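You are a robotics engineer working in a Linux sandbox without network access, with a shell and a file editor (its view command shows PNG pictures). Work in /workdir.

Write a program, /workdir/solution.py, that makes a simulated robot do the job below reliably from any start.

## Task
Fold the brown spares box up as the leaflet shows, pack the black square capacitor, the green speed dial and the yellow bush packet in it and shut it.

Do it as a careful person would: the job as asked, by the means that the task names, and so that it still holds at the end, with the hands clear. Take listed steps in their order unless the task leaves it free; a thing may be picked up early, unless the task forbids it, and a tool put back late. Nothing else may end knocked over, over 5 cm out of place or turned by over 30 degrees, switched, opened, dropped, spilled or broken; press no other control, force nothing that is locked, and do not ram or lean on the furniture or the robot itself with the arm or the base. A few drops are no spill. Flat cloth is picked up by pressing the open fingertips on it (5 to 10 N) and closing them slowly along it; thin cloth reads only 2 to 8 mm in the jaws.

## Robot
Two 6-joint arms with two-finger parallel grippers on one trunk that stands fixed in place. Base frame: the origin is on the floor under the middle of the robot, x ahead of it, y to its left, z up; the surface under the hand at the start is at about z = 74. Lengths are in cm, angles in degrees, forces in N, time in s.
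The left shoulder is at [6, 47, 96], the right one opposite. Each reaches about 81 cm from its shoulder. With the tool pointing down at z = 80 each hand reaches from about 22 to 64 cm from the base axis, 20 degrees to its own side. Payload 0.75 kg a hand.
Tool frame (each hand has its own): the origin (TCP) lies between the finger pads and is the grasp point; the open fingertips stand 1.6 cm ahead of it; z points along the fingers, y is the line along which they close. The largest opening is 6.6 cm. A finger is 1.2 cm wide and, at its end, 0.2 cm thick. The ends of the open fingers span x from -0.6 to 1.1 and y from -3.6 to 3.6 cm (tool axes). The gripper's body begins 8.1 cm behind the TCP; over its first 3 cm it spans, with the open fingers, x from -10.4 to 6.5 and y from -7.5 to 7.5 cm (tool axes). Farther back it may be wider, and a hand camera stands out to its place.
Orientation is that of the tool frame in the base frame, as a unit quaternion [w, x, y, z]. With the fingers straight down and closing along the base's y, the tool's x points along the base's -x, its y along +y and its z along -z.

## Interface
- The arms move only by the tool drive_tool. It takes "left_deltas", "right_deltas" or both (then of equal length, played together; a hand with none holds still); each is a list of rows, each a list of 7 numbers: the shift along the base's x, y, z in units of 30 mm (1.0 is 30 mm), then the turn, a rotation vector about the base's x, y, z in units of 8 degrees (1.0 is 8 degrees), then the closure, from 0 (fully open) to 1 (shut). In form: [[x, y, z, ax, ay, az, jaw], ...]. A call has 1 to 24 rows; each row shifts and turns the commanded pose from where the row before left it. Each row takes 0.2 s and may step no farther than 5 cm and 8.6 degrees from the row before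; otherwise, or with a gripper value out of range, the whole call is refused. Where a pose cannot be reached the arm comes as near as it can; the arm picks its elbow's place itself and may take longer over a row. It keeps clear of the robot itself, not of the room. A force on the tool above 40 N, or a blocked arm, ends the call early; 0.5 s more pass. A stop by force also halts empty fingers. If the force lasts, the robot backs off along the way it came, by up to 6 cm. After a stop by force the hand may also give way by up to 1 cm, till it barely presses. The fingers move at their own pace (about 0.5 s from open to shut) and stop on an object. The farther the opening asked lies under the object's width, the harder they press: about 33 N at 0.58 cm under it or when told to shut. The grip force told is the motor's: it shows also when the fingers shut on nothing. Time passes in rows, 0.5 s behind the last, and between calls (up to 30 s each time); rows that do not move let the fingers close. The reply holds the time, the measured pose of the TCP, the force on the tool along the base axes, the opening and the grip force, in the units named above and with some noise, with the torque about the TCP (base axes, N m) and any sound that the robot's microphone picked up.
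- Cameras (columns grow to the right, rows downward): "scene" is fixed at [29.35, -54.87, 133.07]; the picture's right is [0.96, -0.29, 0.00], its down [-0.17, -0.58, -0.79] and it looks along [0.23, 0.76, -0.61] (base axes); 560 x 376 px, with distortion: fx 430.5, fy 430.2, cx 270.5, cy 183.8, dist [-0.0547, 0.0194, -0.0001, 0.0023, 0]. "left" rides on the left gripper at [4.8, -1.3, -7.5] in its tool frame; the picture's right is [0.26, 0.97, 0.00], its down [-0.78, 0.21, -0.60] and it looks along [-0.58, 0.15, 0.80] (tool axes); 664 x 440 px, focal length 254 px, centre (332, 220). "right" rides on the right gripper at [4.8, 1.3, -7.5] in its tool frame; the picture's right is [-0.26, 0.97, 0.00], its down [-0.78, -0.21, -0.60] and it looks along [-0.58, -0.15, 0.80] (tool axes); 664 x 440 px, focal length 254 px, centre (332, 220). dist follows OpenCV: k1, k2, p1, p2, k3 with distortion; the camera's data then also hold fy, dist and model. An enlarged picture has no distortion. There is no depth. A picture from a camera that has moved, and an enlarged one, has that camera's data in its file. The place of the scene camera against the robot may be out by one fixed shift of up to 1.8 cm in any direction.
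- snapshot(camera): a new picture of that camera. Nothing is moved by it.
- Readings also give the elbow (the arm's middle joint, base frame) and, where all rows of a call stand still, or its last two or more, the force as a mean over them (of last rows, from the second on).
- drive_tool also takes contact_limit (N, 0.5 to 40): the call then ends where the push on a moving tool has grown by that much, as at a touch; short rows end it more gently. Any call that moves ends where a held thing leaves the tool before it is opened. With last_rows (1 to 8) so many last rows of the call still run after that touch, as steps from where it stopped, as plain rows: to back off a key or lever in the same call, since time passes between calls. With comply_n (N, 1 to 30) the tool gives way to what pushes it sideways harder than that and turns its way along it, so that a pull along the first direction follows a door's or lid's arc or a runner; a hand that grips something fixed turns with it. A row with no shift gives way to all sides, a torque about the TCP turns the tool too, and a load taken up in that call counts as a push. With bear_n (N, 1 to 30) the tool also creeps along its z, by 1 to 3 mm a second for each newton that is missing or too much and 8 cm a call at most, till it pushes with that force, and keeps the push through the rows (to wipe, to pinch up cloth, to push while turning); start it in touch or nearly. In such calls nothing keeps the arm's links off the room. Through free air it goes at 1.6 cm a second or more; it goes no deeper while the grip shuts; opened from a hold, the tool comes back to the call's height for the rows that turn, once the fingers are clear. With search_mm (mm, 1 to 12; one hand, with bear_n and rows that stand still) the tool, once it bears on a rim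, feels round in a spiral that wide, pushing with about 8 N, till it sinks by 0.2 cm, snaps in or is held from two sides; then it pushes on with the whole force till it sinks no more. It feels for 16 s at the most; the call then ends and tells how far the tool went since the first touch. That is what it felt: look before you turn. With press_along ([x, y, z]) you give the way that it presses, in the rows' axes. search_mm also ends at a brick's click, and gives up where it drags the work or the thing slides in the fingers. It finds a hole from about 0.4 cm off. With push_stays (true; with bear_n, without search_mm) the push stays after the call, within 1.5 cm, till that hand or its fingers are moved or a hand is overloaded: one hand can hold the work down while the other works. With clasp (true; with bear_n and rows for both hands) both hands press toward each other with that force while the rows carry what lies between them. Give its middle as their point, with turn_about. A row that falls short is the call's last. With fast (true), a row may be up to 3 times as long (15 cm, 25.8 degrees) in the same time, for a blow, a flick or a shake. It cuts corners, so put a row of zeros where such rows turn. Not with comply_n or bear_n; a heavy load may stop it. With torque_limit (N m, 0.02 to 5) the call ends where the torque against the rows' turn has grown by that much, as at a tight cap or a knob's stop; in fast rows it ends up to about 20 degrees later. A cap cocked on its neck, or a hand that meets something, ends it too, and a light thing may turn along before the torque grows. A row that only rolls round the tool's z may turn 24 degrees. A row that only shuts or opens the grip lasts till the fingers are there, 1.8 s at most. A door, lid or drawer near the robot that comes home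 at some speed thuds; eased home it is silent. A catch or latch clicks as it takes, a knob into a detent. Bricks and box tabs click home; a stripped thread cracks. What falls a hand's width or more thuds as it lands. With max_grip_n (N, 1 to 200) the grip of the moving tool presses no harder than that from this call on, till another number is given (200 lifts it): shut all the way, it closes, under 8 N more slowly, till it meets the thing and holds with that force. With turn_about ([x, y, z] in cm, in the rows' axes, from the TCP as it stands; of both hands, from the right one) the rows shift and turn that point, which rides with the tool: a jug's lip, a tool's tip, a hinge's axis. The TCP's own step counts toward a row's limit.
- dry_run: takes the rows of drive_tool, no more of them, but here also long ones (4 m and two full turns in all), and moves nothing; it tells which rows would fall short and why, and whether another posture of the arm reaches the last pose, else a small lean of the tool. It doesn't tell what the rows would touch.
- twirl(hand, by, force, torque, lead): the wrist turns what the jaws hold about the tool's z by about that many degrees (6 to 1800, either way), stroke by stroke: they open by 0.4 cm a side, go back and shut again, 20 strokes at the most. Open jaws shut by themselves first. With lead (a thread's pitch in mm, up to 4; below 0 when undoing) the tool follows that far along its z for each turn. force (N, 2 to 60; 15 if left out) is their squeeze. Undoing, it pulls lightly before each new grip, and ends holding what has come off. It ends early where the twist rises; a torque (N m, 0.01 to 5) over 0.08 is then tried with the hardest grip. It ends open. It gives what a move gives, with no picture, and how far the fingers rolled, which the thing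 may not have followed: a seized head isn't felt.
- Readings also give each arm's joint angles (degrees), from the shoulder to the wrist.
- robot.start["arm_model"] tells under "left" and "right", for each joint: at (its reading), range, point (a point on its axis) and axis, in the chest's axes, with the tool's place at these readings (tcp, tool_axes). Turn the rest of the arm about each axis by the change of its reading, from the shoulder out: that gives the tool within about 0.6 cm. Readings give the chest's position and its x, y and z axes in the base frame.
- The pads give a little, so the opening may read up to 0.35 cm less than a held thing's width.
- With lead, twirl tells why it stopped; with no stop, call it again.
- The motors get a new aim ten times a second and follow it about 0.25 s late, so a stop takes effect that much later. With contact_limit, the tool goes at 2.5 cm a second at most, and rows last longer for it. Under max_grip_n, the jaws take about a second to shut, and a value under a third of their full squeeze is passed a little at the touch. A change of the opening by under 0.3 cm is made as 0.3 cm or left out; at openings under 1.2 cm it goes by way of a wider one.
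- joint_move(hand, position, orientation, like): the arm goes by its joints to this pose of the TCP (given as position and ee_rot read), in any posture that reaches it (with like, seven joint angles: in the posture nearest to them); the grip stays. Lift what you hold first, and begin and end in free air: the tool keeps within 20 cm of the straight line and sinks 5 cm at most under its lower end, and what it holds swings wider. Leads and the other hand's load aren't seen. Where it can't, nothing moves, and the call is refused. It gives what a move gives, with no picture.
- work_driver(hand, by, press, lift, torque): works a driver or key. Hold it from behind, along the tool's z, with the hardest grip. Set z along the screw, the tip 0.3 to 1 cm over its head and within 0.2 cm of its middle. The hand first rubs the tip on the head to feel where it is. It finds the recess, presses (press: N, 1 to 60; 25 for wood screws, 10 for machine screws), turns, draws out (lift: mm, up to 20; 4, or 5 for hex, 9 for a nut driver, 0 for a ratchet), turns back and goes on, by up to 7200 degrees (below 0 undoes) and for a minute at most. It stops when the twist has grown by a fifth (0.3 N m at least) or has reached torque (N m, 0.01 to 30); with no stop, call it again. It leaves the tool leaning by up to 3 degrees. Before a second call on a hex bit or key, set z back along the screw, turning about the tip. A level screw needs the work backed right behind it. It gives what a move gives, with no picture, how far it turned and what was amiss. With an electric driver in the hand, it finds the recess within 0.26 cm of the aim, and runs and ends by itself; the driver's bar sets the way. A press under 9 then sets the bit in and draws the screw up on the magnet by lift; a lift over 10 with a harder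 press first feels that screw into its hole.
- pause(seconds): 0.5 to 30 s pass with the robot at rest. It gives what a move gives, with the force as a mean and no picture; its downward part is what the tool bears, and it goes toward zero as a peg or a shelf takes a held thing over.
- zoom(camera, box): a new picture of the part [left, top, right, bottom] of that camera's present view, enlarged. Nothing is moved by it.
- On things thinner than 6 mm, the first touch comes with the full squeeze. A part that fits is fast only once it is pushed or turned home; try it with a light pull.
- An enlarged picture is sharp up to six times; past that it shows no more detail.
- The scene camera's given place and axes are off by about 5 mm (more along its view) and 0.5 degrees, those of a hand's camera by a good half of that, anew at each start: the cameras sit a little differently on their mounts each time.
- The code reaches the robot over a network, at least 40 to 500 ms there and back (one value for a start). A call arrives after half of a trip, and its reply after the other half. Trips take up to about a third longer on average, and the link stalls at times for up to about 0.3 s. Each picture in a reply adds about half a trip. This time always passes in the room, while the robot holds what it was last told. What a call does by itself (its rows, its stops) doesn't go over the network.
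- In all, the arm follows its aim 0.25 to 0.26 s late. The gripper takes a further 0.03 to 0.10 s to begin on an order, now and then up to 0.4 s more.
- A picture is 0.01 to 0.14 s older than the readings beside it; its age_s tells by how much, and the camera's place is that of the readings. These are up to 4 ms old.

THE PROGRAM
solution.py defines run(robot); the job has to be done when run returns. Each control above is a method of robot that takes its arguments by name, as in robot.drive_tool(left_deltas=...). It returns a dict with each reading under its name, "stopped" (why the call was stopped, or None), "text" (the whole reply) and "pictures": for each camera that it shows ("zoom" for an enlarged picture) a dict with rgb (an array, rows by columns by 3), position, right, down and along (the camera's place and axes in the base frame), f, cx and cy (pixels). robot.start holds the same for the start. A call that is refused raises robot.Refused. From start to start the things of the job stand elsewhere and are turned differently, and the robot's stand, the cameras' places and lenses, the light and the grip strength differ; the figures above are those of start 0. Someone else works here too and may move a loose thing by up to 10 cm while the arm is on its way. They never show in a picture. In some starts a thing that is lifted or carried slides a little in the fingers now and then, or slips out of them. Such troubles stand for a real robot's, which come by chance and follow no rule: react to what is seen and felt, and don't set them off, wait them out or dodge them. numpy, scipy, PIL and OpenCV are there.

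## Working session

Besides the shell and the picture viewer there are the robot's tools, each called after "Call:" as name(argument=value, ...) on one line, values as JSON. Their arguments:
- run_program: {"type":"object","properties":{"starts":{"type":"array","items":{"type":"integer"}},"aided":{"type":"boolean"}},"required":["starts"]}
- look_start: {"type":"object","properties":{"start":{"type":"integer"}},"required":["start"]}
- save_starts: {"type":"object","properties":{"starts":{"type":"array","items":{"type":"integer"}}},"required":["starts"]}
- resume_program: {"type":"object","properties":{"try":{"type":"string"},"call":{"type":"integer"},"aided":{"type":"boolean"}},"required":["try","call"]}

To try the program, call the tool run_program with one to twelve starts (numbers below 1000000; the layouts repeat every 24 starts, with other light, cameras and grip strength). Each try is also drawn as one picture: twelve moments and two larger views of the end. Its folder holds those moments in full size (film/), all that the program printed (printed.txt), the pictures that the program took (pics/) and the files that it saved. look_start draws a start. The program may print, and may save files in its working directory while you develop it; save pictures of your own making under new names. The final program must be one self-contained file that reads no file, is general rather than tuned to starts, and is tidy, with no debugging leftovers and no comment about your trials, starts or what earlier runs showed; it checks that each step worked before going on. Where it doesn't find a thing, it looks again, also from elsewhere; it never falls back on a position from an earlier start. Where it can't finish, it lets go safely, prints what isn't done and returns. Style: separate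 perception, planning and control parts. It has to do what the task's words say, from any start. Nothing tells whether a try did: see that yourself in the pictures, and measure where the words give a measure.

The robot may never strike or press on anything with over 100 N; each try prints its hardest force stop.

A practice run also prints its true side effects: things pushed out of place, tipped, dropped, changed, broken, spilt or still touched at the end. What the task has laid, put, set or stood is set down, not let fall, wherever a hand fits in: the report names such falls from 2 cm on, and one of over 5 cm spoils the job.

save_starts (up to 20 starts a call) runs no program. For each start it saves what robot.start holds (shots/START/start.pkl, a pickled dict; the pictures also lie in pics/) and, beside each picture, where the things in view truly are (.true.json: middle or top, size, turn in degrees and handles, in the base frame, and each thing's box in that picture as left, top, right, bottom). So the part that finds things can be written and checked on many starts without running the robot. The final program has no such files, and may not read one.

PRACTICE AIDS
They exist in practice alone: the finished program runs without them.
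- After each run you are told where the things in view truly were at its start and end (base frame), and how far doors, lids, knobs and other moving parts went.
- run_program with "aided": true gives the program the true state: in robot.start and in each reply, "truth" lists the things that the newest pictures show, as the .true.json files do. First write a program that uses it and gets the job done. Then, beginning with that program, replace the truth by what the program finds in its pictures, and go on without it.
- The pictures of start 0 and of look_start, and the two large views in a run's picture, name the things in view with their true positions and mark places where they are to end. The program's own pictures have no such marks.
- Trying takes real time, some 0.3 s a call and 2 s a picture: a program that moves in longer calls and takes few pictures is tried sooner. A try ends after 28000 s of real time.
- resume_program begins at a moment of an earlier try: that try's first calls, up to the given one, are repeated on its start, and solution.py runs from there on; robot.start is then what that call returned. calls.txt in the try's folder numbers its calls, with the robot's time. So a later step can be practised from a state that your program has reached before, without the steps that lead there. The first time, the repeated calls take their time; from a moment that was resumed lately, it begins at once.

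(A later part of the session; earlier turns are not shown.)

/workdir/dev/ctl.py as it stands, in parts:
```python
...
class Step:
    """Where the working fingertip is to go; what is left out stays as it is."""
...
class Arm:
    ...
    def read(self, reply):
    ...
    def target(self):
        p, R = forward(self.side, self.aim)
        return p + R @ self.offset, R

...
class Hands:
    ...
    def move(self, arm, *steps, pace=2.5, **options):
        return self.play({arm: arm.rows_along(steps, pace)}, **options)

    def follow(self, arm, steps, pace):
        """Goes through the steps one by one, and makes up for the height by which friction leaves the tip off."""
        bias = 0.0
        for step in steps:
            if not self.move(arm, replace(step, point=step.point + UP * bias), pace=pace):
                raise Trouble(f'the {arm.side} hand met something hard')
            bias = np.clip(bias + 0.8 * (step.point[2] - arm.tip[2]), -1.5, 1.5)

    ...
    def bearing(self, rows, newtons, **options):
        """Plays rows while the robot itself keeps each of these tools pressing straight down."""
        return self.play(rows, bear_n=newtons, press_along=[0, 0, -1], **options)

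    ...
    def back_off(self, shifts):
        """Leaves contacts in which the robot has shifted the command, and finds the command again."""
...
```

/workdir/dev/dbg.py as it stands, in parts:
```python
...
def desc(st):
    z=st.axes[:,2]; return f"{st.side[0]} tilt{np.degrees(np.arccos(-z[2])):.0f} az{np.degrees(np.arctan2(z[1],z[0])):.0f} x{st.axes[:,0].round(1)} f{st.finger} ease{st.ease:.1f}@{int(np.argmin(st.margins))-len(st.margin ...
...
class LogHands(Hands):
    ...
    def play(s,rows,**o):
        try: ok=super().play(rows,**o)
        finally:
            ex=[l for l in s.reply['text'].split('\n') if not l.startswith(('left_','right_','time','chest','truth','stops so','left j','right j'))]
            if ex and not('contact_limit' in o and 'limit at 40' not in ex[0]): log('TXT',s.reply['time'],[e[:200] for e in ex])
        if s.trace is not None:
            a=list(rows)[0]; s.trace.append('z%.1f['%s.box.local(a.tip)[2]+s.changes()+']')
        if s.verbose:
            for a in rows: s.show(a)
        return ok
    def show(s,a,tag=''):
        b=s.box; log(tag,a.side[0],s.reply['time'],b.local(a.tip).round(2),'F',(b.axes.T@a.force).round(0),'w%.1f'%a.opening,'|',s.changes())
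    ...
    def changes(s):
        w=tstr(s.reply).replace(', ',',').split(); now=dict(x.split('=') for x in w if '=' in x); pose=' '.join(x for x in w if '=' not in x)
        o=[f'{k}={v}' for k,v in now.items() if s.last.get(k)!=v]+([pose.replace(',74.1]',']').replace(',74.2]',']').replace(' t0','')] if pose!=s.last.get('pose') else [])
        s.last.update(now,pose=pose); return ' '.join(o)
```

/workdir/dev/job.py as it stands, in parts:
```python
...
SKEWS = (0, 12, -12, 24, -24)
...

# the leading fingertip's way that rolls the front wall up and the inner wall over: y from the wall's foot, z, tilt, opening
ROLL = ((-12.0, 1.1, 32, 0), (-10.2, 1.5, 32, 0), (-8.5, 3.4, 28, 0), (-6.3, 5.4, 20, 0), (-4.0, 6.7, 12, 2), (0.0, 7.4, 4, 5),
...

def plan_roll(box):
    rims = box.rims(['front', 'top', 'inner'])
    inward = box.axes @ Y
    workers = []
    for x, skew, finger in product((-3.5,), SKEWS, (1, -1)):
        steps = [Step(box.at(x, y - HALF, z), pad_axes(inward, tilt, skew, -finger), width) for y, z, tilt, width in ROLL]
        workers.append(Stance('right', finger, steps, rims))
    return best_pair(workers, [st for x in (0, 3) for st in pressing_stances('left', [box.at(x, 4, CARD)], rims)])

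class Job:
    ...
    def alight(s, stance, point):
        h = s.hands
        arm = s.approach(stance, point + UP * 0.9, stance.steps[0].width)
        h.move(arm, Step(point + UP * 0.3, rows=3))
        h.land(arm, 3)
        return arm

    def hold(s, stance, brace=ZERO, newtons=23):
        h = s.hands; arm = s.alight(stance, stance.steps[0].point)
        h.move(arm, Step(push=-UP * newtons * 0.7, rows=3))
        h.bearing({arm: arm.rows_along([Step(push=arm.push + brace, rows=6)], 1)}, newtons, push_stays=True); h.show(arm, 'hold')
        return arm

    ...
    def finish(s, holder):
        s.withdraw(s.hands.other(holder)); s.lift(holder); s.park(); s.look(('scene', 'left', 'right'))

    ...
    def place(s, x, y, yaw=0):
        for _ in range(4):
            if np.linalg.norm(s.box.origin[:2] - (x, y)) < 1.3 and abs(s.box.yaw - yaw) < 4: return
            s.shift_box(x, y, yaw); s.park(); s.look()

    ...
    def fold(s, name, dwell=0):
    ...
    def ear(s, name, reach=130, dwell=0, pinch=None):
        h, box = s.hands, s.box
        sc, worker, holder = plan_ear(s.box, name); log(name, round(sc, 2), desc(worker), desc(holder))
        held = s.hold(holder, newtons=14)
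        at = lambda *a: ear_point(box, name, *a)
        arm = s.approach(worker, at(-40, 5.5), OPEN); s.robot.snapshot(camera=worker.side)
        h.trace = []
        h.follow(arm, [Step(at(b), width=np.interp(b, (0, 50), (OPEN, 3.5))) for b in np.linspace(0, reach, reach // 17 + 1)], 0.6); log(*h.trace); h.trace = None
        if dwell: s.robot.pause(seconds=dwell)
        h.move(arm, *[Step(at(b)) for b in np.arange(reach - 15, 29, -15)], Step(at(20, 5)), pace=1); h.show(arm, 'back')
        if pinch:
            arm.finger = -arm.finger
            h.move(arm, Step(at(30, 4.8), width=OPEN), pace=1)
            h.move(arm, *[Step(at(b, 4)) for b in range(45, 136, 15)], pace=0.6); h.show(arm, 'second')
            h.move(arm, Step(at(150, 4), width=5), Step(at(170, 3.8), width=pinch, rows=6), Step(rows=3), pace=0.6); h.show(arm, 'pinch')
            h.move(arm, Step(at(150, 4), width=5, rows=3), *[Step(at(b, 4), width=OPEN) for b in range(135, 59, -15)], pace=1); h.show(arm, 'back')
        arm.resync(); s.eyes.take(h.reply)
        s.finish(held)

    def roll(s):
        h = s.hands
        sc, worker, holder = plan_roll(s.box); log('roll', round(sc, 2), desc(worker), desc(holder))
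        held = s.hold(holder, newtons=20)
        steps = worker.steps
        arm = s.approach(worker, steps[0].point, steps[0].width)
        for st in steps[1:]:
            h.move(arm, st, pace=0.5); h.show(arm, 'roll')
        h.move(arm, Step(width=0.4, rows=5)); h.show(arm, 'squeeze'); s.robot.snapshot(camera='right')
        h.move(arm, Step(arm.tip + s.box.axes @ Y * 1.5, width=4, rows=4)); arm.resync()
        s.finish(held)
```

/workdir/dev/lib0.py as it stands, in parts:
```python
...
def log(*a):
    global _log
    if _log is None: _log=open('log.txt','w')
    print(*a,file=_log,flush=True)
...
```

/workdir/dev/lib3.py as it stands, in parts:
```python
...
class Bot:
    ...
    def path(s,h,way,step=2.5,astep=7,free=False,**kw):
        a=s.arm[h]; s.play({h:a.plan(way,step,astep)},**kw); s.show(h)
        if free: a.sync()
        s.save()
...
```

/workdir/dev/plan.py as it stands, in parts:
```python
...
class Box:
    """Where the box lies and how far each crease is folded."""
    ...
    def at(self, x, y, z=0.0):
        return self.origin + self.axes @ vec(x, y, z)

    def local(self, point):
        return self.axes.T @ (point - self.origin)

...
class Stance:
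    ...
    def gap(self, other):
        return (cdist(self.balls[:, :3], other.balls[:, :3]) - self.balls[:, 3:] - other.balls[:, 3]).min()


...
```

```bash
cd /workdir
python - <<'E'
s=open('/workdir/dev/job.py').read()
a=s.index("# the leading fingertip"); b=s.index("def plan_roll")
s=s[:a]+'''# The leading fingertip's way: y from the foot of the front wall, z, the tool's tilt, the opening.
RAISE = ((-12.5, 0.8, 38, 0), (-9.5, 0.8, 38, 0), (-7.3, 1.0, 38, 0), (-6.5, 2.2, 38, 0), (-5.4, 3.2, 36, 0), (-4.0, 3.7, 34, 0),
         (-2.4, 4.3, 31, 0), (-1.0, 4.5, 28, 0))
ROLL = ((-0.4, 7.2, 28, 1.5), (1.2, 7.3, 26, 3.0), (2.8, 6.9, 24, 3.9), (3.7, 5.7, 20, 4.3), (3.4, 4.2, 14, 3.8), (2.5, 3.0, 7, 2.8),
        (1.4, 2.3, 0, 1.7))

'''+s[b:]
s=s.replace("for y, z, tilt, width in ROLL]","for y, z, tilt, width in RAISE + ROLL]").replace("product((-3.5,), SKEWS, (1, -1))","product((-1.0,), SKEWS, (1, -1))")
a=s.index("    def roll(s")
s=s[:a]+'''    def roll(s):
        h, box = s.hands, s.box; inward = box.axes @ Y
        sc, worker, holder = plan_roll(s.box); log('roll', round(sc, 2), desc(worker), desc(holder))
        held = s.hold(holder, newtons=22)
        steps = worker.steps
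        arm = s.alight(worker, vec(*steps[0].point[:2], TABLE_Z))
        fix = UP * (arm.tip[2] - TABLE_Z); h.show(arm, 'landed')
        h.back_off({arm: UP * 1.2})
        h.trace = []
        h.follow(arm, [replace(st, point=st.point + fix) for st in steps[1:len(RAISE)]], 0.5); log(*h.trace); h.trace = None
        for _ in range(3):
            before = arm.tip
            h.play({arm: [arm.row()] * 6}, bear_n=9, press_along=list(map(float, inward))); h.show(arm, 'up')
            if (arm.tip - before) @ inward < 0.1: break
        fix = fix + inward * (box.local(arm.tip)[1] + HALF + 0.35); log('fix', fix)
        arm.aim = arm.joints.copy(); arm.command = arm.joints + arm.lead
        h.trace = []
        h.follow(arm, [replace(st, point=st.point + fix) for st in steps[len(RAISE):]], 0.5); log(*h.trace); h.trace = None
        h.show(arm, 'rolled')
        h.move(arm, Step(arm.target[0] - inward * 0.5, width=0.6, rows=3)); h.show(arm, 'squeeze')
        h.bearing({arm: [arm.row()] * 8}, 10); h.show(arm, 'down')
        h.move(arm, Step(arm.target[0] + inward * 1.5, width=3.6, rows=3)); h.show(arm, 'open')
        h.back_off({arm: UP * 5})
        s.finish(held)
'''
s=s.replace("""        if pinch:
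""","""        if 'front' in name:
            sgn = 1 if 'far' in name else -1
            h.follow(arm, [Step(box.at(sgn * x, y, z), width=w) for x, y, z, w in ((12, -12, 4, 0), (12, -7, 4, 0), (9.5, -6.5, 4, 0), (8.3, -6.5, 4, 0))], 1); h.show(arm, 'nudge')
            h.move(arm, Step(box.at(sgn * 11.5, -6.5, 4)), pace=1); h.show(arm, 'back')
        if pinch:
""")
open('/workdir/dev/job.py','w').write(s)
s=open('/workdir/dev/dbg.py').read()
s=s.replace("""s.trace.append('z%.1f['%s.box.local(a.tip)[2]+s.changes()+']')""","""s.trace.append('(%.1f,%.1f)['%tuple(s.box.local(a.tip)[1:])+s.changes()+']')""")
open('/workdir/dev/dbg.py','w').write(s)
E
dev/C 042_start20 473.4 | head -1
cat > solution.py <<'E'
import sys; sys.path.insert(0,'/workdir/dev')
from job import *
def run(robot):
    j=Job(robot,'042_start20')
    j.ear('near front ear',120)
    j.place(36,9.5)
    j.ear('far front ear',127)
    j.fold('inner')
    j.roll()
E
cd dev; python - <<'E'
from job import *
b=Box(36.5,9.5,0,{'far side':82,'near side':82,'far front ear':70,'near front ear':70,'far back ear':90,'near back ear':90,'inner':26})
sc,w,h=plan_roll(b); print(sc,desc(w),desc(h),w.gap(h))
E
```

```text
239 473.4 s drive_tool
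0.8127491238261726 r tilt40 az71 x[ 1.  -0.1  0.2] f-1 ease0.9@-1 l tilt30 az-88 x[-1. -0. -0.] f0 ease0.8@-1 3.9382473714785178
```

Call:
resume_program(try="042_start20", call=239, aided=true)

```text
start 20: the program crashed; ended at 699 s after 132 calls; force stops 0; side effects: parcel is still touched; picture: runs/044_start20/film.png
truly, at the start (base frame, cm): brown spares box middle [32.2, 10.9, 74.1], turned -4.0 degrees; black square capacitor middle [59.7, 26.1, 74.9], turned -129.0 degrees; brown spares box inside top [32.2, 11.0, 74.3], turned -4.0 degrees; green speed dial middle [59.6, 6.0, 74.9], turned 142.0 degrees; yellow bush packet middle [53.8, 14.3, 74.9], turned 174.0 degrees; brown spares box inner wall middle [31.0, -5.8, 74.1], turned to -0.0 degrees (shut 90.0, open 0.0); brown spares box wall top middle [31.2, -2.9, 74.1], turned to -0.0 degrees (shut 90.0, open 0.0); brown spares box front wall middle [31.4, 0.1, 74.1], turned to -0.0 degrees (shut 90.0, open 0.0); brown spares box right front ear middle [42.2, -0.7, 74.1], turned to -0.0 degrees (shut 90.0, open 0.0); brown spares box left front ear middle [20.7, 1.0, 74.1], turned to -0.0 degrees (shut 90.0, open 0.0); brown spares box right side middle [43.0, 10.1, 74.1], turned to -0.0 degrees (shut 90.0, open 0.0); brown spares box right lid wing middle [43.6, 31.5, 74.1], turned to 0.0 degrees (shut 90.0, open 0.0); brown spares box lid middle [33.8, 31.9, 74.1], turned to 0.0 degrees (shut 90.0, open 0.0); small folded blue t-shirt middle [40.0, -32.0, 77.1], turned -89.0 degrees; brown spares box right back ear middle [43.8, 20.8, 74.1], turned to 0.0 degrees (shut 90.0, open 0.0); brown spares box back wall middle [33.0, 21.7, 74.1], turned to -0.0 degrees (shut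 90.0, open 0.0)
truly, at the end (base frame, cm): brown spares box middle [37.3, 9.3, 74.1], turned 3.0 degrees; black square capacitor middle [59.7, 26.1, 74.9], turned -129.0 degrees; brown spares box inside top [37.3, 9.5, 74.3], turned 3.0 degrees; green speed dial middle [59.6, 6.0, 74.9], turned 142.0 degrees; yellow bush packet middle [54.3, 14.3, 74.9], turned 178.0 degrees; brown spares box left back ear middle [30.7, 16.7, 77.6], turned to 93.9 degrees (shut 90.0, open 0.0); brown spares box left side middle [28.3, 8.9, 76.7], turned to 71.1 degrees (shut 90.0, open 0.0); brown spares box right front ear middle [43.9, 0.5, 77.4], turned to 64.6 degrees (shut 90.0, open 0.0); brown spares box back wall middle [36.8, 20.1, 74.1], turned to 0.0 degrees (shut 90.0, open 0.0); brown spares box right back ear middle [42.9, 17.1, 77.4], turned to 95.9 degrees (shut 90.0, open 0.0); brown spares box right side middle [46.0, 9.7, 76.7], turned to 75.9 degrees (shut 90.0, open 0.0); brown spares box left front ear middle [31.3, 0.2, 77.6], turned to 70.6 degrees (shut 90.0, open 0.0); brown spares box wall top middle [37.9, -4.5, 74.2], turned to 0.2 degrees (shut 90.0, open 0.0); brown spares box front wall middle [37.7, -1.5, 74.1], turned to -0.0 degrees (shut 90.0, open 0.0); brown spares box inner wall middle [38.0, -7.4, 74.2], turned to -0.0 degrees (shut 90.0, open 0.0); brown spares box lid middle [36.3, 30.4, 74.1], turned to -0.0 degrees (shut 90.0, open 0.0)
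truly, parts that move: brown spares box inner wall turns from 90 (shut) to 0 (open) degrees: -0 at the start, -0 to -0 on the way, -0 at the end; brown spares box wall top turns from 90 (shut) to 0 (open) degrees: -0 at the start, -0 to 0.3 on the way, 0.2 at the end; brown spares box front wall turns from 90 (shut) to 0 (open) degrees: -0 at the start, -0 to -0 on the way, -0 at the end; brown spares box right front ear turns from 90 (shut) to 0 (open) degrees: -0 at the start, -0.9 to 128.6 on the way, 64.6 at the end; brown spares box left front ear turns from 90 (shut) to 0 (open) degrees: -0 at the start, -12 to 139.2 on the way, 70.6 at the end; brown spares box right side turns from 90 (shut) to 0 (open) degrees: -0 at the start, -0 to 85.1 on the way, 75.9 at the end; brown spares box right lid wing turns from 90 (shut) to 0 (open) degrees: 0 at the start, 0 to 0.1 on the way, 0.1 at the end; brown spares box lid turns from 90 (shut) to 0 (open) degrees: 0 at the start, 0 to 0.1 on the way, -0 at the end
Traceback (most recent call last):
  File "solution.py", line 7, in run
    j.ear('far front ear',127)
    ~~~~~^^^^^^^^^^^^^^^^^^^^^
  File "/workdir/dev/job.py", line 217, in ear
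    h.follow(arm, [Step(box.at(sgn * x, y, z), width=w) for x, y, z, w in ((12, -12, 4, 0), (12, -7, 4, 0), (9.5, -6.5, 4, 0), (8.3, -6.5, 4, 0))], 1); h.show(arm, 'nudge')
    ~~~~~~~~^^^^^^^^^^^^^^^^^^^^^^^^^^^^^^^^^^^^^^^^^^^^^^^^^^^^^^^^^^^^^^^^^^^^^^^^^^^^^^^^^^^^^^^^^^^^^^^^^^^^^^^^^^^^^^^^^^^^^^^^^^^^^^^^^^^^^^^^^^
  File "/workdir/dev/ctl.py", line 169, in follow
    if not self.move(arm, replace(step, point=step.point + UP * bias), pace=pace):
           ~~~~~~~~~^^^^^^^^^^^^^^^^^^^^^^^^^^^^^^^^^^^^^^^^^^^^^^^^^^^^^^^^^^^^^
  File "/workdir/dev/ctl.py", line 163, in move
    return self.play({arm: arm.rows_along(steps, pace)}, **options)
                           ~~~~~~~~~~~~~~^^^^^^^^^^^^^
  File "/workdir/dev/ctl.py", line 115, in rows_along
    q = self.solve(p0 + (p1 - p0) * share, rotation(spin * share) @ R0, self.offset)
  File "/workdir/dev/ctl.py", line 84, in solve
    raise Trouble(f'the {self.side} hand cannot reach {np.round(point, 1)}')
ctl.Trouble: the right hand cannot reach [49.5 -0.4 78.1]
```

```bash
/workdir/dev/L 1 430
```

```text
## runs/044_start20
LOOK 473.4 box(43.1,6.4,5) ns=72 nbe=96 fs=71 fbe=96
near front ear 1.19 r tilt16 az56 x[ 0.1 -1.  -0.2] f1 ease1.2@-1 l tilt15 az-38 x[-0.8  0.6 -0.3] f0 ease1.8@-1
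hold l 488.9 [ 2.3  10.78  0.47] F [-3.  1. 13.] w0.0 | RBE=96 LBE=96 RS=71 LS=72 RFE=-1 box[43.2,6.3] y4.0
(-12.4,2.2)[LFE=1 LS=74] (-12.2,2.2)[LFE=10 LS=80] (-12.0,2.2)[LFE=22 LS=85] (-11.5,2.2)[LFE=39 LS=86 box[43.3,6.3] y4.0] (-10.6,2.3)[LFE=57 box[43.3,6.3] y4.0] (-9.5,2.1)[LFE=79 LS=88 box[43.3,6.3] y4.0] (-8.3,2.0)[LFE=109 LS=90] (-6.8,2.0)[LFE=139 LS=88]
back r 508.3 [ -7.6  -12.92   1.72] F [ 3.  4. -2.] w3.5 | LFE=71 LS=76
nudge r 514.4 [-8.52 -6.59  4.07] F [-4. -4.  2.] w0.0 | LS=92
back r 515.9 [-11.55  -6.75   3.4 ] F [ 3.  6. -2.] w0.0 | LS=84
LOOK 523.9 box(43.3,6.3,4) ns=84 nfe=71 nbe=96 fs=71 fbe=96
shift 1.01 r tilt45 az88 x[-0.7 -0.5 -0.5] f0 ease1.0@-1 l tilt15 az-71 x[-0.3  0.9 -0.3] f0 ease1.4@-4
LOOK 569.8 box(41.7,7.2,8) ns=84 nfe=71 nbe=96 fs=71 fbe=96
shift 1.09 r tilt45 az89 x[-0.7 -0.5 -0.5] f0 ease1.1@-2 l tilt15 az-72 x[-0.3  0.9 -0.3] f0 ease1.4@-4
LOOK 618.9 box(41.2,8.1,7) ns=84 nfe=71 nbe=96 fs=71 fbe=96
shift 1.29 r tilt37 az90 x[ 0.  -0.8 -0.6] f0 ease1.3@-1 l tilt15 az-71 x[-0.3  0.9 -0.3] f0 ease1.4@-4
LOOK 658.2 box(37.1,9.5,2) ns=84 nfe=71 nbe=96 fs=71 fbe=96
far front ear 1.02 r tilt30 az110 x[0.1 0.9 0.5] f1 ease1.0@-14 l tilt15 az-30 x[ 0.5  0.9 -0. ] f0 ease1.0@-1
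hold l 673.4 [-2.03  2.88  0.33] F [-1.  0. 12.] w0.0 | LBE=94 LS=71 box[37.3,9.3] y3.0
(-12.6,1.3)[RFE=6 RS=73] (-12.7,1.9)[RFE=17 RS=76] (-12.5,2.3)[RFE=30 RS=78] (-11.5,2.8)[RFE=47 RS=79] (-10.3,2.8)[RFE=66 RS=80] (-9.0,2.0)[RFE=86] (-7.4,2.0)[RFE=108] (-6.3,1.8)[RFE=129 RS=78]
back r 697.5 [  7.04 -12.84   1.7 ] F [-4. -3.  0.] w3.5 | RFE=65 RS=76
    h.follow(arm, [Step(box.at(sgn * x, y, z), width=w) for x, y, z, w in ((12, -12, 4, 0), (12, -7, 4, 0), (9.5, -6.5, 4, 0), (8.3, -6.5, 4, 0))], 1); h.show(arm, 'nudge')
    ~~~~~~~~^^^^^^^^^^^^^^^^^^^^^^^^^^^^^^^^^^^^^^^^^^^^^^^^^^^^^^^^^^^^^^^^^^^^^^^^^^^^^^^^^^^^^^^^^^^^^^^^^^^^^^^^^^^^^^^^^^^^^^^^^^^^^^^^^^^^^^^^^^
  File "/workdir/dev/ctl.py", line 169, in follow
    if not self.move(arm, replace(step, point=step.point + UP * bias), pace=pace):
```

```bash
cd /workdir
sed -i "s/        if 'front' in name:/        if 'front' in name and 'near' in name:/" dev/job.py
dev/C 044_start20 658.2 | head -1
cat > solution.py <<'E'
import sys; sys.path.insert(0,'/workdir/dev')
from job import *
def run(robot):
    j=Job(robot,'044_start20')
    j.ear('far front ear',127)
    j.fold('inner')
    j.roll()
E
```

```text
346 658.2 s drive_tool
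```

```bash
cd /workdir; cat solution.py; wc -l dev/*.py
```

```text
import sys; sys.path.insert(0,'/workdir/dev')
from job import *
def run(robot):
    j=Job(robot,'044_start20')
    j.ear('far front ear',127)
    j.fold('inner')
    j.roll()
   50 dev/chk.py
  215 dev/ctl.py
   45 dev/dbg.py
   16 dev/e1.py
   21 dev/e10.py
   40 dev/e11.py
   16 dev/e12.py
   20 dev/e13.py
   20 dev/e14.py
   12 dev/e15.py
   20 dev/e2.py
   30 dev/e3.py
   30 dev/e4.py
   30 dev/e5.py
   22 dev/e6.py
   32 dev/e7.py
   29 dev/e8.py
   20 dev/e9.py
   24 dev/geo.py
  162 dev/geom.py
  251 dev/job.py
   39 dev/kin.py
   13 dev/lay.py
   63 dev/lib0.py
   81 dev/lib1.py
   38 dev/lib2.py
  153 dev/lib3.py
   12 dev/mont.py
   38 dev/opt.py
  106 dev/plan.py
   10 dev/t.py
   14 dev/vis0.py
 1672 total
```

```bash
cd /workdir/dev; cat geom.py ctl.py
```

```text
import numpy as np
from scipy.spatial.transform import Rotation

# ---------------------------------------------------------------- geometry

X, Y, UP = np.eye(3)
ZERO = np.zeros(3)
TABLE_Z = 74.0


def vec(*values):
    return np.array(values, float)


def unit(v):
    return np.asarray(v, float) / np.linalg.norm(v)


def rotation(rotvec):
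    return Rotation.from_rotvec(rotvec).as_matrix()


def rotvec(matrix):
    return Rotation.from_matrix(matrix).as_rotvec()


def turn(axis, degrees):
    return rotation(unit(axis) * np.radians(degrees))


def frame(z, y):
    """The axes whose z is given and whose y is as near as can be to the given one."""
    z = unit(z)
    y = unit(np.asarray(y, float) - z * (z @ y))
    return np.column_stack([np.cross(y, z), y, z])


def sind(degrees):
    return np.sin(np.radians(degrees))


def cosd(degrees):
    return np.cos(np.radians(degrees))


def wrap(degrees):
    return (degrees + 180) % 360 - 180


# ---------------------------------------------------------------- the box
# Box frame: origin on the table under the middle of the base, y toward the lid, z up.

CARD = 0.3
HALF = 8.15
WALL = 5.3
EAR_Y = 7.82
WING_X = 7.7
FLAP_Y = 28.76


def _strip(x0, y0, x1, y1):
    return [(-x0, y0), (x0, y0), (x1, y1), (-x1, y1)]


def _panels():
    """name: (parent, a point of its crease, the crease's axis, outline when flat)"""
    inner = [(7.84, -14.14), (7.5, -18.95), (6.2, -18.95), (6.1, -19.25), (3.0, -19.25), (2.9, -18.95)]
    panels = {
        'base': (None, (0, 0), X, _strip(HALF, -HALF, HALF, HALF)),
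        'front': ('base', (0, -HALF), -X, _strip(8.28, -HALF, 8.28, -13.47)),
        'top': ('front', (0, -13.47), -X, _strip(7.84, -13.47, 7.84, -14.14)),
        'inner': ('top', (0, -14.14), -X, inner + [(-x, y) for x, y in inner[::-1]]),
        'back': ('base', (0, HALF), X, _strip(HALF, HALF, HALF, 13.46)),
        'lid': ('back', (0, 13.46), X, _strip(WING_X, 13.46, WING_X, FLAP_Y)),
        'flap': ('lid', (0, FLAP_Y), X, _strip(7.2, FLAP_Y, 6.05, 33.25)),
    }
    ear = [(8.44, EAR_Y), (13.21, EAR_Y), (13.21, 11.6), (12.2, 13.7), (8.44, 13.7)]
    wing = [(7.7, 14.2), (8.45, 14.3), (9.35, 14.8), (10.3, 15.85), (11.05, 17.15), (12.1, 18.95),
            (12.15, 26.4), (7.7, 27.95)]
    for end, s in (('near', -1), ('far', 1)):
        side = [(s * HALF, -EAR_Y), (s * 13.4, -EAR_Y), (s * 13.4, EAR_Y), (s * HALF, EAR_Y)]
        panels[end + ' side'] = ('base', (s * HALF, 0), -s * Y, side)
        panels[end + ' front ear'] = (end + ' side', (0, -EAR_Y), -X, [(s * x, -y) for x, y in ear])
        panels[end + ' back ear'] = (end + ' side', (0, EAR_Y), X, [(s * x, y) for x, y in ear])
        panels[end + ' wing'] = ('lid', (s * WING_X, 0), -s * Y, [(s * x, y) for x, y in wing])
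    return panels


PANELS = _panels()


def panel_poses(angles):
    """For each panel the turn and shift that take it from the flat blank to where these creases put it."""
    poses = {}
    for name, (parent, point, axis, _) in PANELS.items():
        if parent is None:
            poses[name] = (np.eye(3), ZERO)
            continue
        pivot = vec(*point, CARD / 2)
        own = turn(axis, angles.get(name, 0.0))
        R, t = poses[parent]
        poses[name] = (R @ own, R @ (pivot - own @ pivot) + t)
    return poses


# ---------------------------------------------------------------- the arms

SHOULDER = {'left': vec(6, 47, 96), 'right': vec(6, -47, 96)}
JOINT_SIGN = {'left': vec(-1, 1, 1, -1, 1, -1), 'right': np.ones(6)}
JOINT_LOW = vec(-175, -104, 2, -175, -105, -175)
JOINT_HIGH = vec(175, 70, 178, 175, 126, 175)
UPPER_ARM, FOREARM, HAND = vec(6, 0, 30), 30.0, 20.0


def _about_z(a):
    c, s = np.cos(a), np.sin(a)
    return np.array([[c, -s, 0], [s, c, 0], [0, 0, 1]])


def _about_y(a):
    c, s = np.cos(a), np.sin(a)
    return np.array([[c, 0, s], [0, 1, 0], [-s, 0, c]])


def chain(side, joints):
    """Tool position and axes, and the axis and a point of each joint."""
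    q = np.radians(joints) * JOINT_SIGN[side]
    shoulder = SHOULDER[side]
    R1 = _about_z(q[0])
    R2 = R1 @ _about_y(q[1])
    R3 = R2 @ _about_y(q[2])
    R4 = R3 @ _about_z(q[3])
    R5 = R4 @ _about_y(q[4])
    R6 = R5 @ _about_z(q[5])
    elbow = shoulder + R2 @ UPPER_ARM
    wrist = elbow + R3[:, 2] * FOREARM
    axes = np.array([UP, R1[:, 1], R1[:, 1], R3[:, 2], R4[:, 1], R5[:, 2]]) * JOINT_SIGN[side][:, None]
    return wrist + R6[:, 2] * HAND, R6, axes, np.array([shoulder, shoulder, elbow, wrist, wrist, wrist])


def forward(side, joints):
    return chain(side, joints)[:2]


def jacobian(side, joints, point=ZERO):
    p, R, axes, pivots = chain(side, joints)
    return np.vstack([np.cross(axes, p + R @ point - pivots).T, axes.T])


def inverse(side, p, R):
    """Joint angles for a tool pose, elbow up; None where it is out of reach."""
    w = p - R[:, 2] * HAND - SHOULDER[side]
    upper, offset = np.linalg.norm(UPPER_ARM), np.arctan2(UPPER_ARM[0], UPPER_ARM[2])
    c = (w @ w - upper ** 2 - FOREARM ** 2) / (2 * upper * FOREARM)
    if abs(c) > 1:
        return None
    bend, waist = np.arccos(c), np.arctan2(w[1], w[0])
    lift = np.arctan2(np.hypot(w[0], w[1]), w[2]) - np.arctan2(FOREARM * np.sin(bend), upper + FOREARM * c)
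    M = (_about_z(waist) @ _about_y(lift + bend)).T @ R
    q = [waist, lift - offset, bend + offset, np.arctan2(M[1, 2], M[0, 2]), np.arccos(np.clip(M[2, 2], -1, 1)),
         np.arctan2(M[2, 1], -M[2, 0])]
    return np.degrees(q) * JOINT_SIGN[side]
from dataclasses import dataclass, replace
from geom import *

# ---------------------------------------------------------------- control

OPEN = 6.6
JOINT_PLAY = vec(0.15, 0.6, 0.4, 0.12, 0.2, 0.12)      # degrees by which friction holds each joint back
JOINT_STIFFNESS = vec(70, 265, 280, 25, 100, 20)       # N m per radian


class Trouble(Exception):
    """A step could not be carried out."""


@dataclass
class Step:
    """Where the working fingertip is to go; what is left out stays as it is."""
    point: np.ndarray = None
    axes: np.ndarray = None
    width: float = None
    push: np.ndarray = None
    rows: int = 1


def fingertip(finger, width):
    """The tip of one pad (finger 1 or -1), or the point between the two (0), in the tool frame."""
    return vec(0.25, finger * width / 2, 1.6)


class Arm:
    """One soft arm. Its command leads the pose aimed at by the joints' play and by the push that is wanted."""

    def __init__(self, side, reply):
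        self.side = side
        self.finger = 0
        self.read(reply)
        self.width = min(OPEN, self.opening)
        self.travel = np.zeros(6)
        self.restart()

    def read(self, reply):
        side = self.side
        w, x, y, z = reply[side + '_ee_rot']
        self.position = vec(*reply[side + '_position'])
        self.axes = Rotation.from_quat([x, y, z, w]).as_matrix()
        self.force = vec(*reply[side + '_wrist_force'])
        self.opening = reply[side + '_width']
        q = np.delete(vec(*reply[side + '_joint angles']), 2)
        weights = vec(1, 1, 1, 5, 5, 5)
        for _ in range(2):
            p, R = forward(side, q)
            J = jacobian(side, q) * weights[:, None]
            error = np.r_[self.position - p, rotvec(self.axes @ R.T)] * weights
            q = q + np.degrees(np.linalg.solve(J.T @ J + 0.5 * np.eye(6), J.T @ error))
        self.joints = q

    @property
    def offset(self):
        return fingertip(self.finger, self.width)

    @property
    def tip(self):
        return self.position + self.axes @ self.offset

    @property
    def target(self):
        p, R = forward(self.side, self.aim)
        return p + R @ self.offset, R

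    def restart(self):
        """After a stop the robot's command is the measured pose."""
        self.aim, self.command = self.joints.copy(), self.joints.copy()
        self.lead, self.travel, self.push = np.zeros(6), np.zeros(6), ZERO

    def resync(self):
        """In free air the command is the measured pose plus the play of each joint's last way."""
        lead = np.clip(self.command - self.joints, -JOINT_PLAY, JOINT_PLAY)
        self.lead = np.where(np.abs(self.travel) > 0.6, np.sign(self.travel) * JOINT_PLAY, lead)
        self.aim, self.command, self.push = self.joints.copy(), self.joints + self.lead, ZERO

    def solve(self, point, axes, offset):
        q = inverse(self.side, point - axes @ offset, axes)
        if q is None or (q < JOINT_LOW).any() or (q > JOINT_HIGH).any():
            raise Trouble(f'the {self.side} hand cannot reach {np.round(point, 1)}')
        return q

    def row(self, shift=ZERO, spin=ZERO):
        return [*map(float, shift / 3), *map(float, spin / 8), float(np.clip(1 - self.width / OPEN, 0, 1))]

    def rows_to_joints(self, q):
        change = q - self.aim
        self.lead = np.clip(self.lead + 25 * change, -JOINT_PLAY, JOINT_PLAY)
        self.travel = np.where(self.travel * change > 0, self.travel + change, change)
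        torque = jacobian(self.side, q, self.offset)[:3].T @ self.push / 100
        p0, R0 = forward(self.side, self.command)
        self.aim, self.command = q, q + self.lead + np.degrees(torque / JOINT_STIFFNESS)
        p1, R1 = forward(self.side, self.command)
        shift, spin = p1 - p0, np.degrees(rotvec(R1 @ R0.T))
        count = int(max(1, np.ceil(np.linalg.norm(shift) / 4.9), np.ceil(np.linalg.norm(spin) / 8.5)))
        return [self.row(shift / count, spin / count)] * count

    def rows_along(self, steps, pace):
        """Rows that take the working tip through these steps in straight lines, at most pace cm a row."""
        rows = []
        self.travel = np.zeros(6)
        for step in steps:
            (p0, R0), width0, push0 = self.target, self.width, self.push
            p1 = p0 if step.point is None else step.point
            spin = ZERO if step.axes is None else rotvec(step.axes @ R0.T)
            width1 = width0 if step.width is None else step.width
            push1 = push0 if step.push is None else step.push
            count = int(max(step.rows, np.ceil(np.linalg.norm(p1 - p0) / pace), np.ceil(np.linalg.norm(spin) / 0.12)))
            for share in np.arange(1, count + 1) / count:
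                self.width, self.push = width0 + (width1 - width0) * share, push0 + (push1 - push0) * share
                q = self.solve(p0 + (p1 - p0) * share, rotation(spin * share) @ R0, self.offset)
                rows += self.rows_to_joints(q)
        return rows

    def rows_swinging(self, goal):
        """Rows that go by the joints, so that no wrist joint runs into its stop."""
        start, rows = self.aim, []
        self.travel, self.push = np.zeros(6), ZERO
        poses = [forward(self.side, start + (goal - start) * share) for share in np.linspace(0, 1, 9)]
        need = max(max(np.linalg.norm(b[0] - a[0]) / 4.0, np.degrees(np.linalg.norm(rotvec(b[1] @ a[1].T))) / 8.0)
                   for a, b in zip(poses, poses[1:]))
        count = int(np.ceil(8 * need)) + 1
        for share in np.arange(1, count + 1) / count:
            rows += self.rows_to_joints(start + (goal - start) * share)
        return rows


class Hands:
    """Drives the two arms."""

    def __init__(self, robot):
        self.robot = robot
        self.reply = robot.start
        self.arms = {side: Arm(side, robot.start) for side in SHOULDER}
        self.left, self.right = self.arms['left'], self.arms['right']

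    def other(self, arm):
        return self.right if arm is self.left else self.left

    def play(self, rows, **options):
        """Plays the rows of one or both arms. False if a touch or a force ended them early."""
        count = max(map(len, rows.values()))
        rows = {arm: own + [arm.row()] * (count - len(own)) for arm, own in rows.items()}
        for first in range(0, count, 24):
            deltas = {arm.side + '_deltas': own[first:first + 24] for arm, own in rows.items()}
            self.reply = self.robot.drive_tool(**deltas, **options)
            for arm in self.arms.values():
                arm.read(self.reply)
            hindered = 'out of reach' in self.reply['text'] or 'would meet' in self.reply['text']
            if self.reply['stopped'] or hindered:
                for arm in rows:
                    arm.restart()
                if hindered:
                    raise Trouble('an arm fell short of its goal')
                return False
        return True

    def move(self, arm, *steps, pace=2.5, **options):
        return self.play({arm: arm.rows_along(steps, pace)}, **options)

    def follow(self, arm, steps, pace):
        """Goes through the steps one by one, and makes up for the height by which friction leaves the tip off."""
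        bias = 0.0
        for step in steps:
            if not self.move(arm, replace(step, point=step.point + UP * bias), pace=pace):
                raise Trouble(f'the {arm.side} hand met something hard')
            bias = np.clip(bias + 0.8 * (step.point[2] - arm.tip[2]), -1.5, 1.5)

    def settle(self, arm, point, axes=None, tolerance=0.12, pace=2.5):
        """In free air: goes to the point and corrects by the readings."""
        axes = arm.target[1] if axes is None else axes
        for _ in range(3):
            if not self.move(arm, Step(point, axes, push=ZERO), pace=pace):
                raise Trouble(f'the {arm.side} hand met something')
            arm.resync()
            if np.linalg.norm(arm.tip - point) < tolerance:
                break

    def swing(self, goals):
        """In free air: takes each arm by its joints to (point, axes, finger, width)."""
        rows = {}
        for arm, (point, axes, finger, width) in goals.items():
            goal = arm.solve(point, axes, fingertip(finger, width))
            arm.finger, arm.width = finger, width
            rows[arm] = arm.rows_swinging(goal)
        if not self.play(rows):
            raise Trouble('a hand met something on its way')
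        for arm in goals:
            arm.resync()

    def bearing(self, rows, newtons, **options):
        """Plays rows while the robot itself keeps each of these tools pressing straight down."""
        return self.play(rows, bear_n=newtons, press_along=[0, 0, -1], **options)

    def land(self, arm, newtons):
        """Lets the fingertip sink from just above a surface till it rests there."""
        for _ in range(5):
            before = arm.tip[2]
            self.bearing({arm: [arm.row()] * 6}, newtons)
            if before - arm.tip[2] < 0.08:
                break
        arm.aim = arm.joints.copy()

    def back_off(self, shifts):
        """Leaves contacts in which the robot has shifted the command, and finds the command again."""
        before = {arm: arm.joints for arm in shifts}
        self.play({arm: arm.rows_along([Step(arm.tip, push=ZERO, rows=2), Step(arm.tip + shift)], 1.5)
                   for arm, shift in shifts.items()})
        for arm in shifts:
            arm.travel, arm.command = arm.joints - before[arm], arm.joints + arm.lead
            arm.resync()
```

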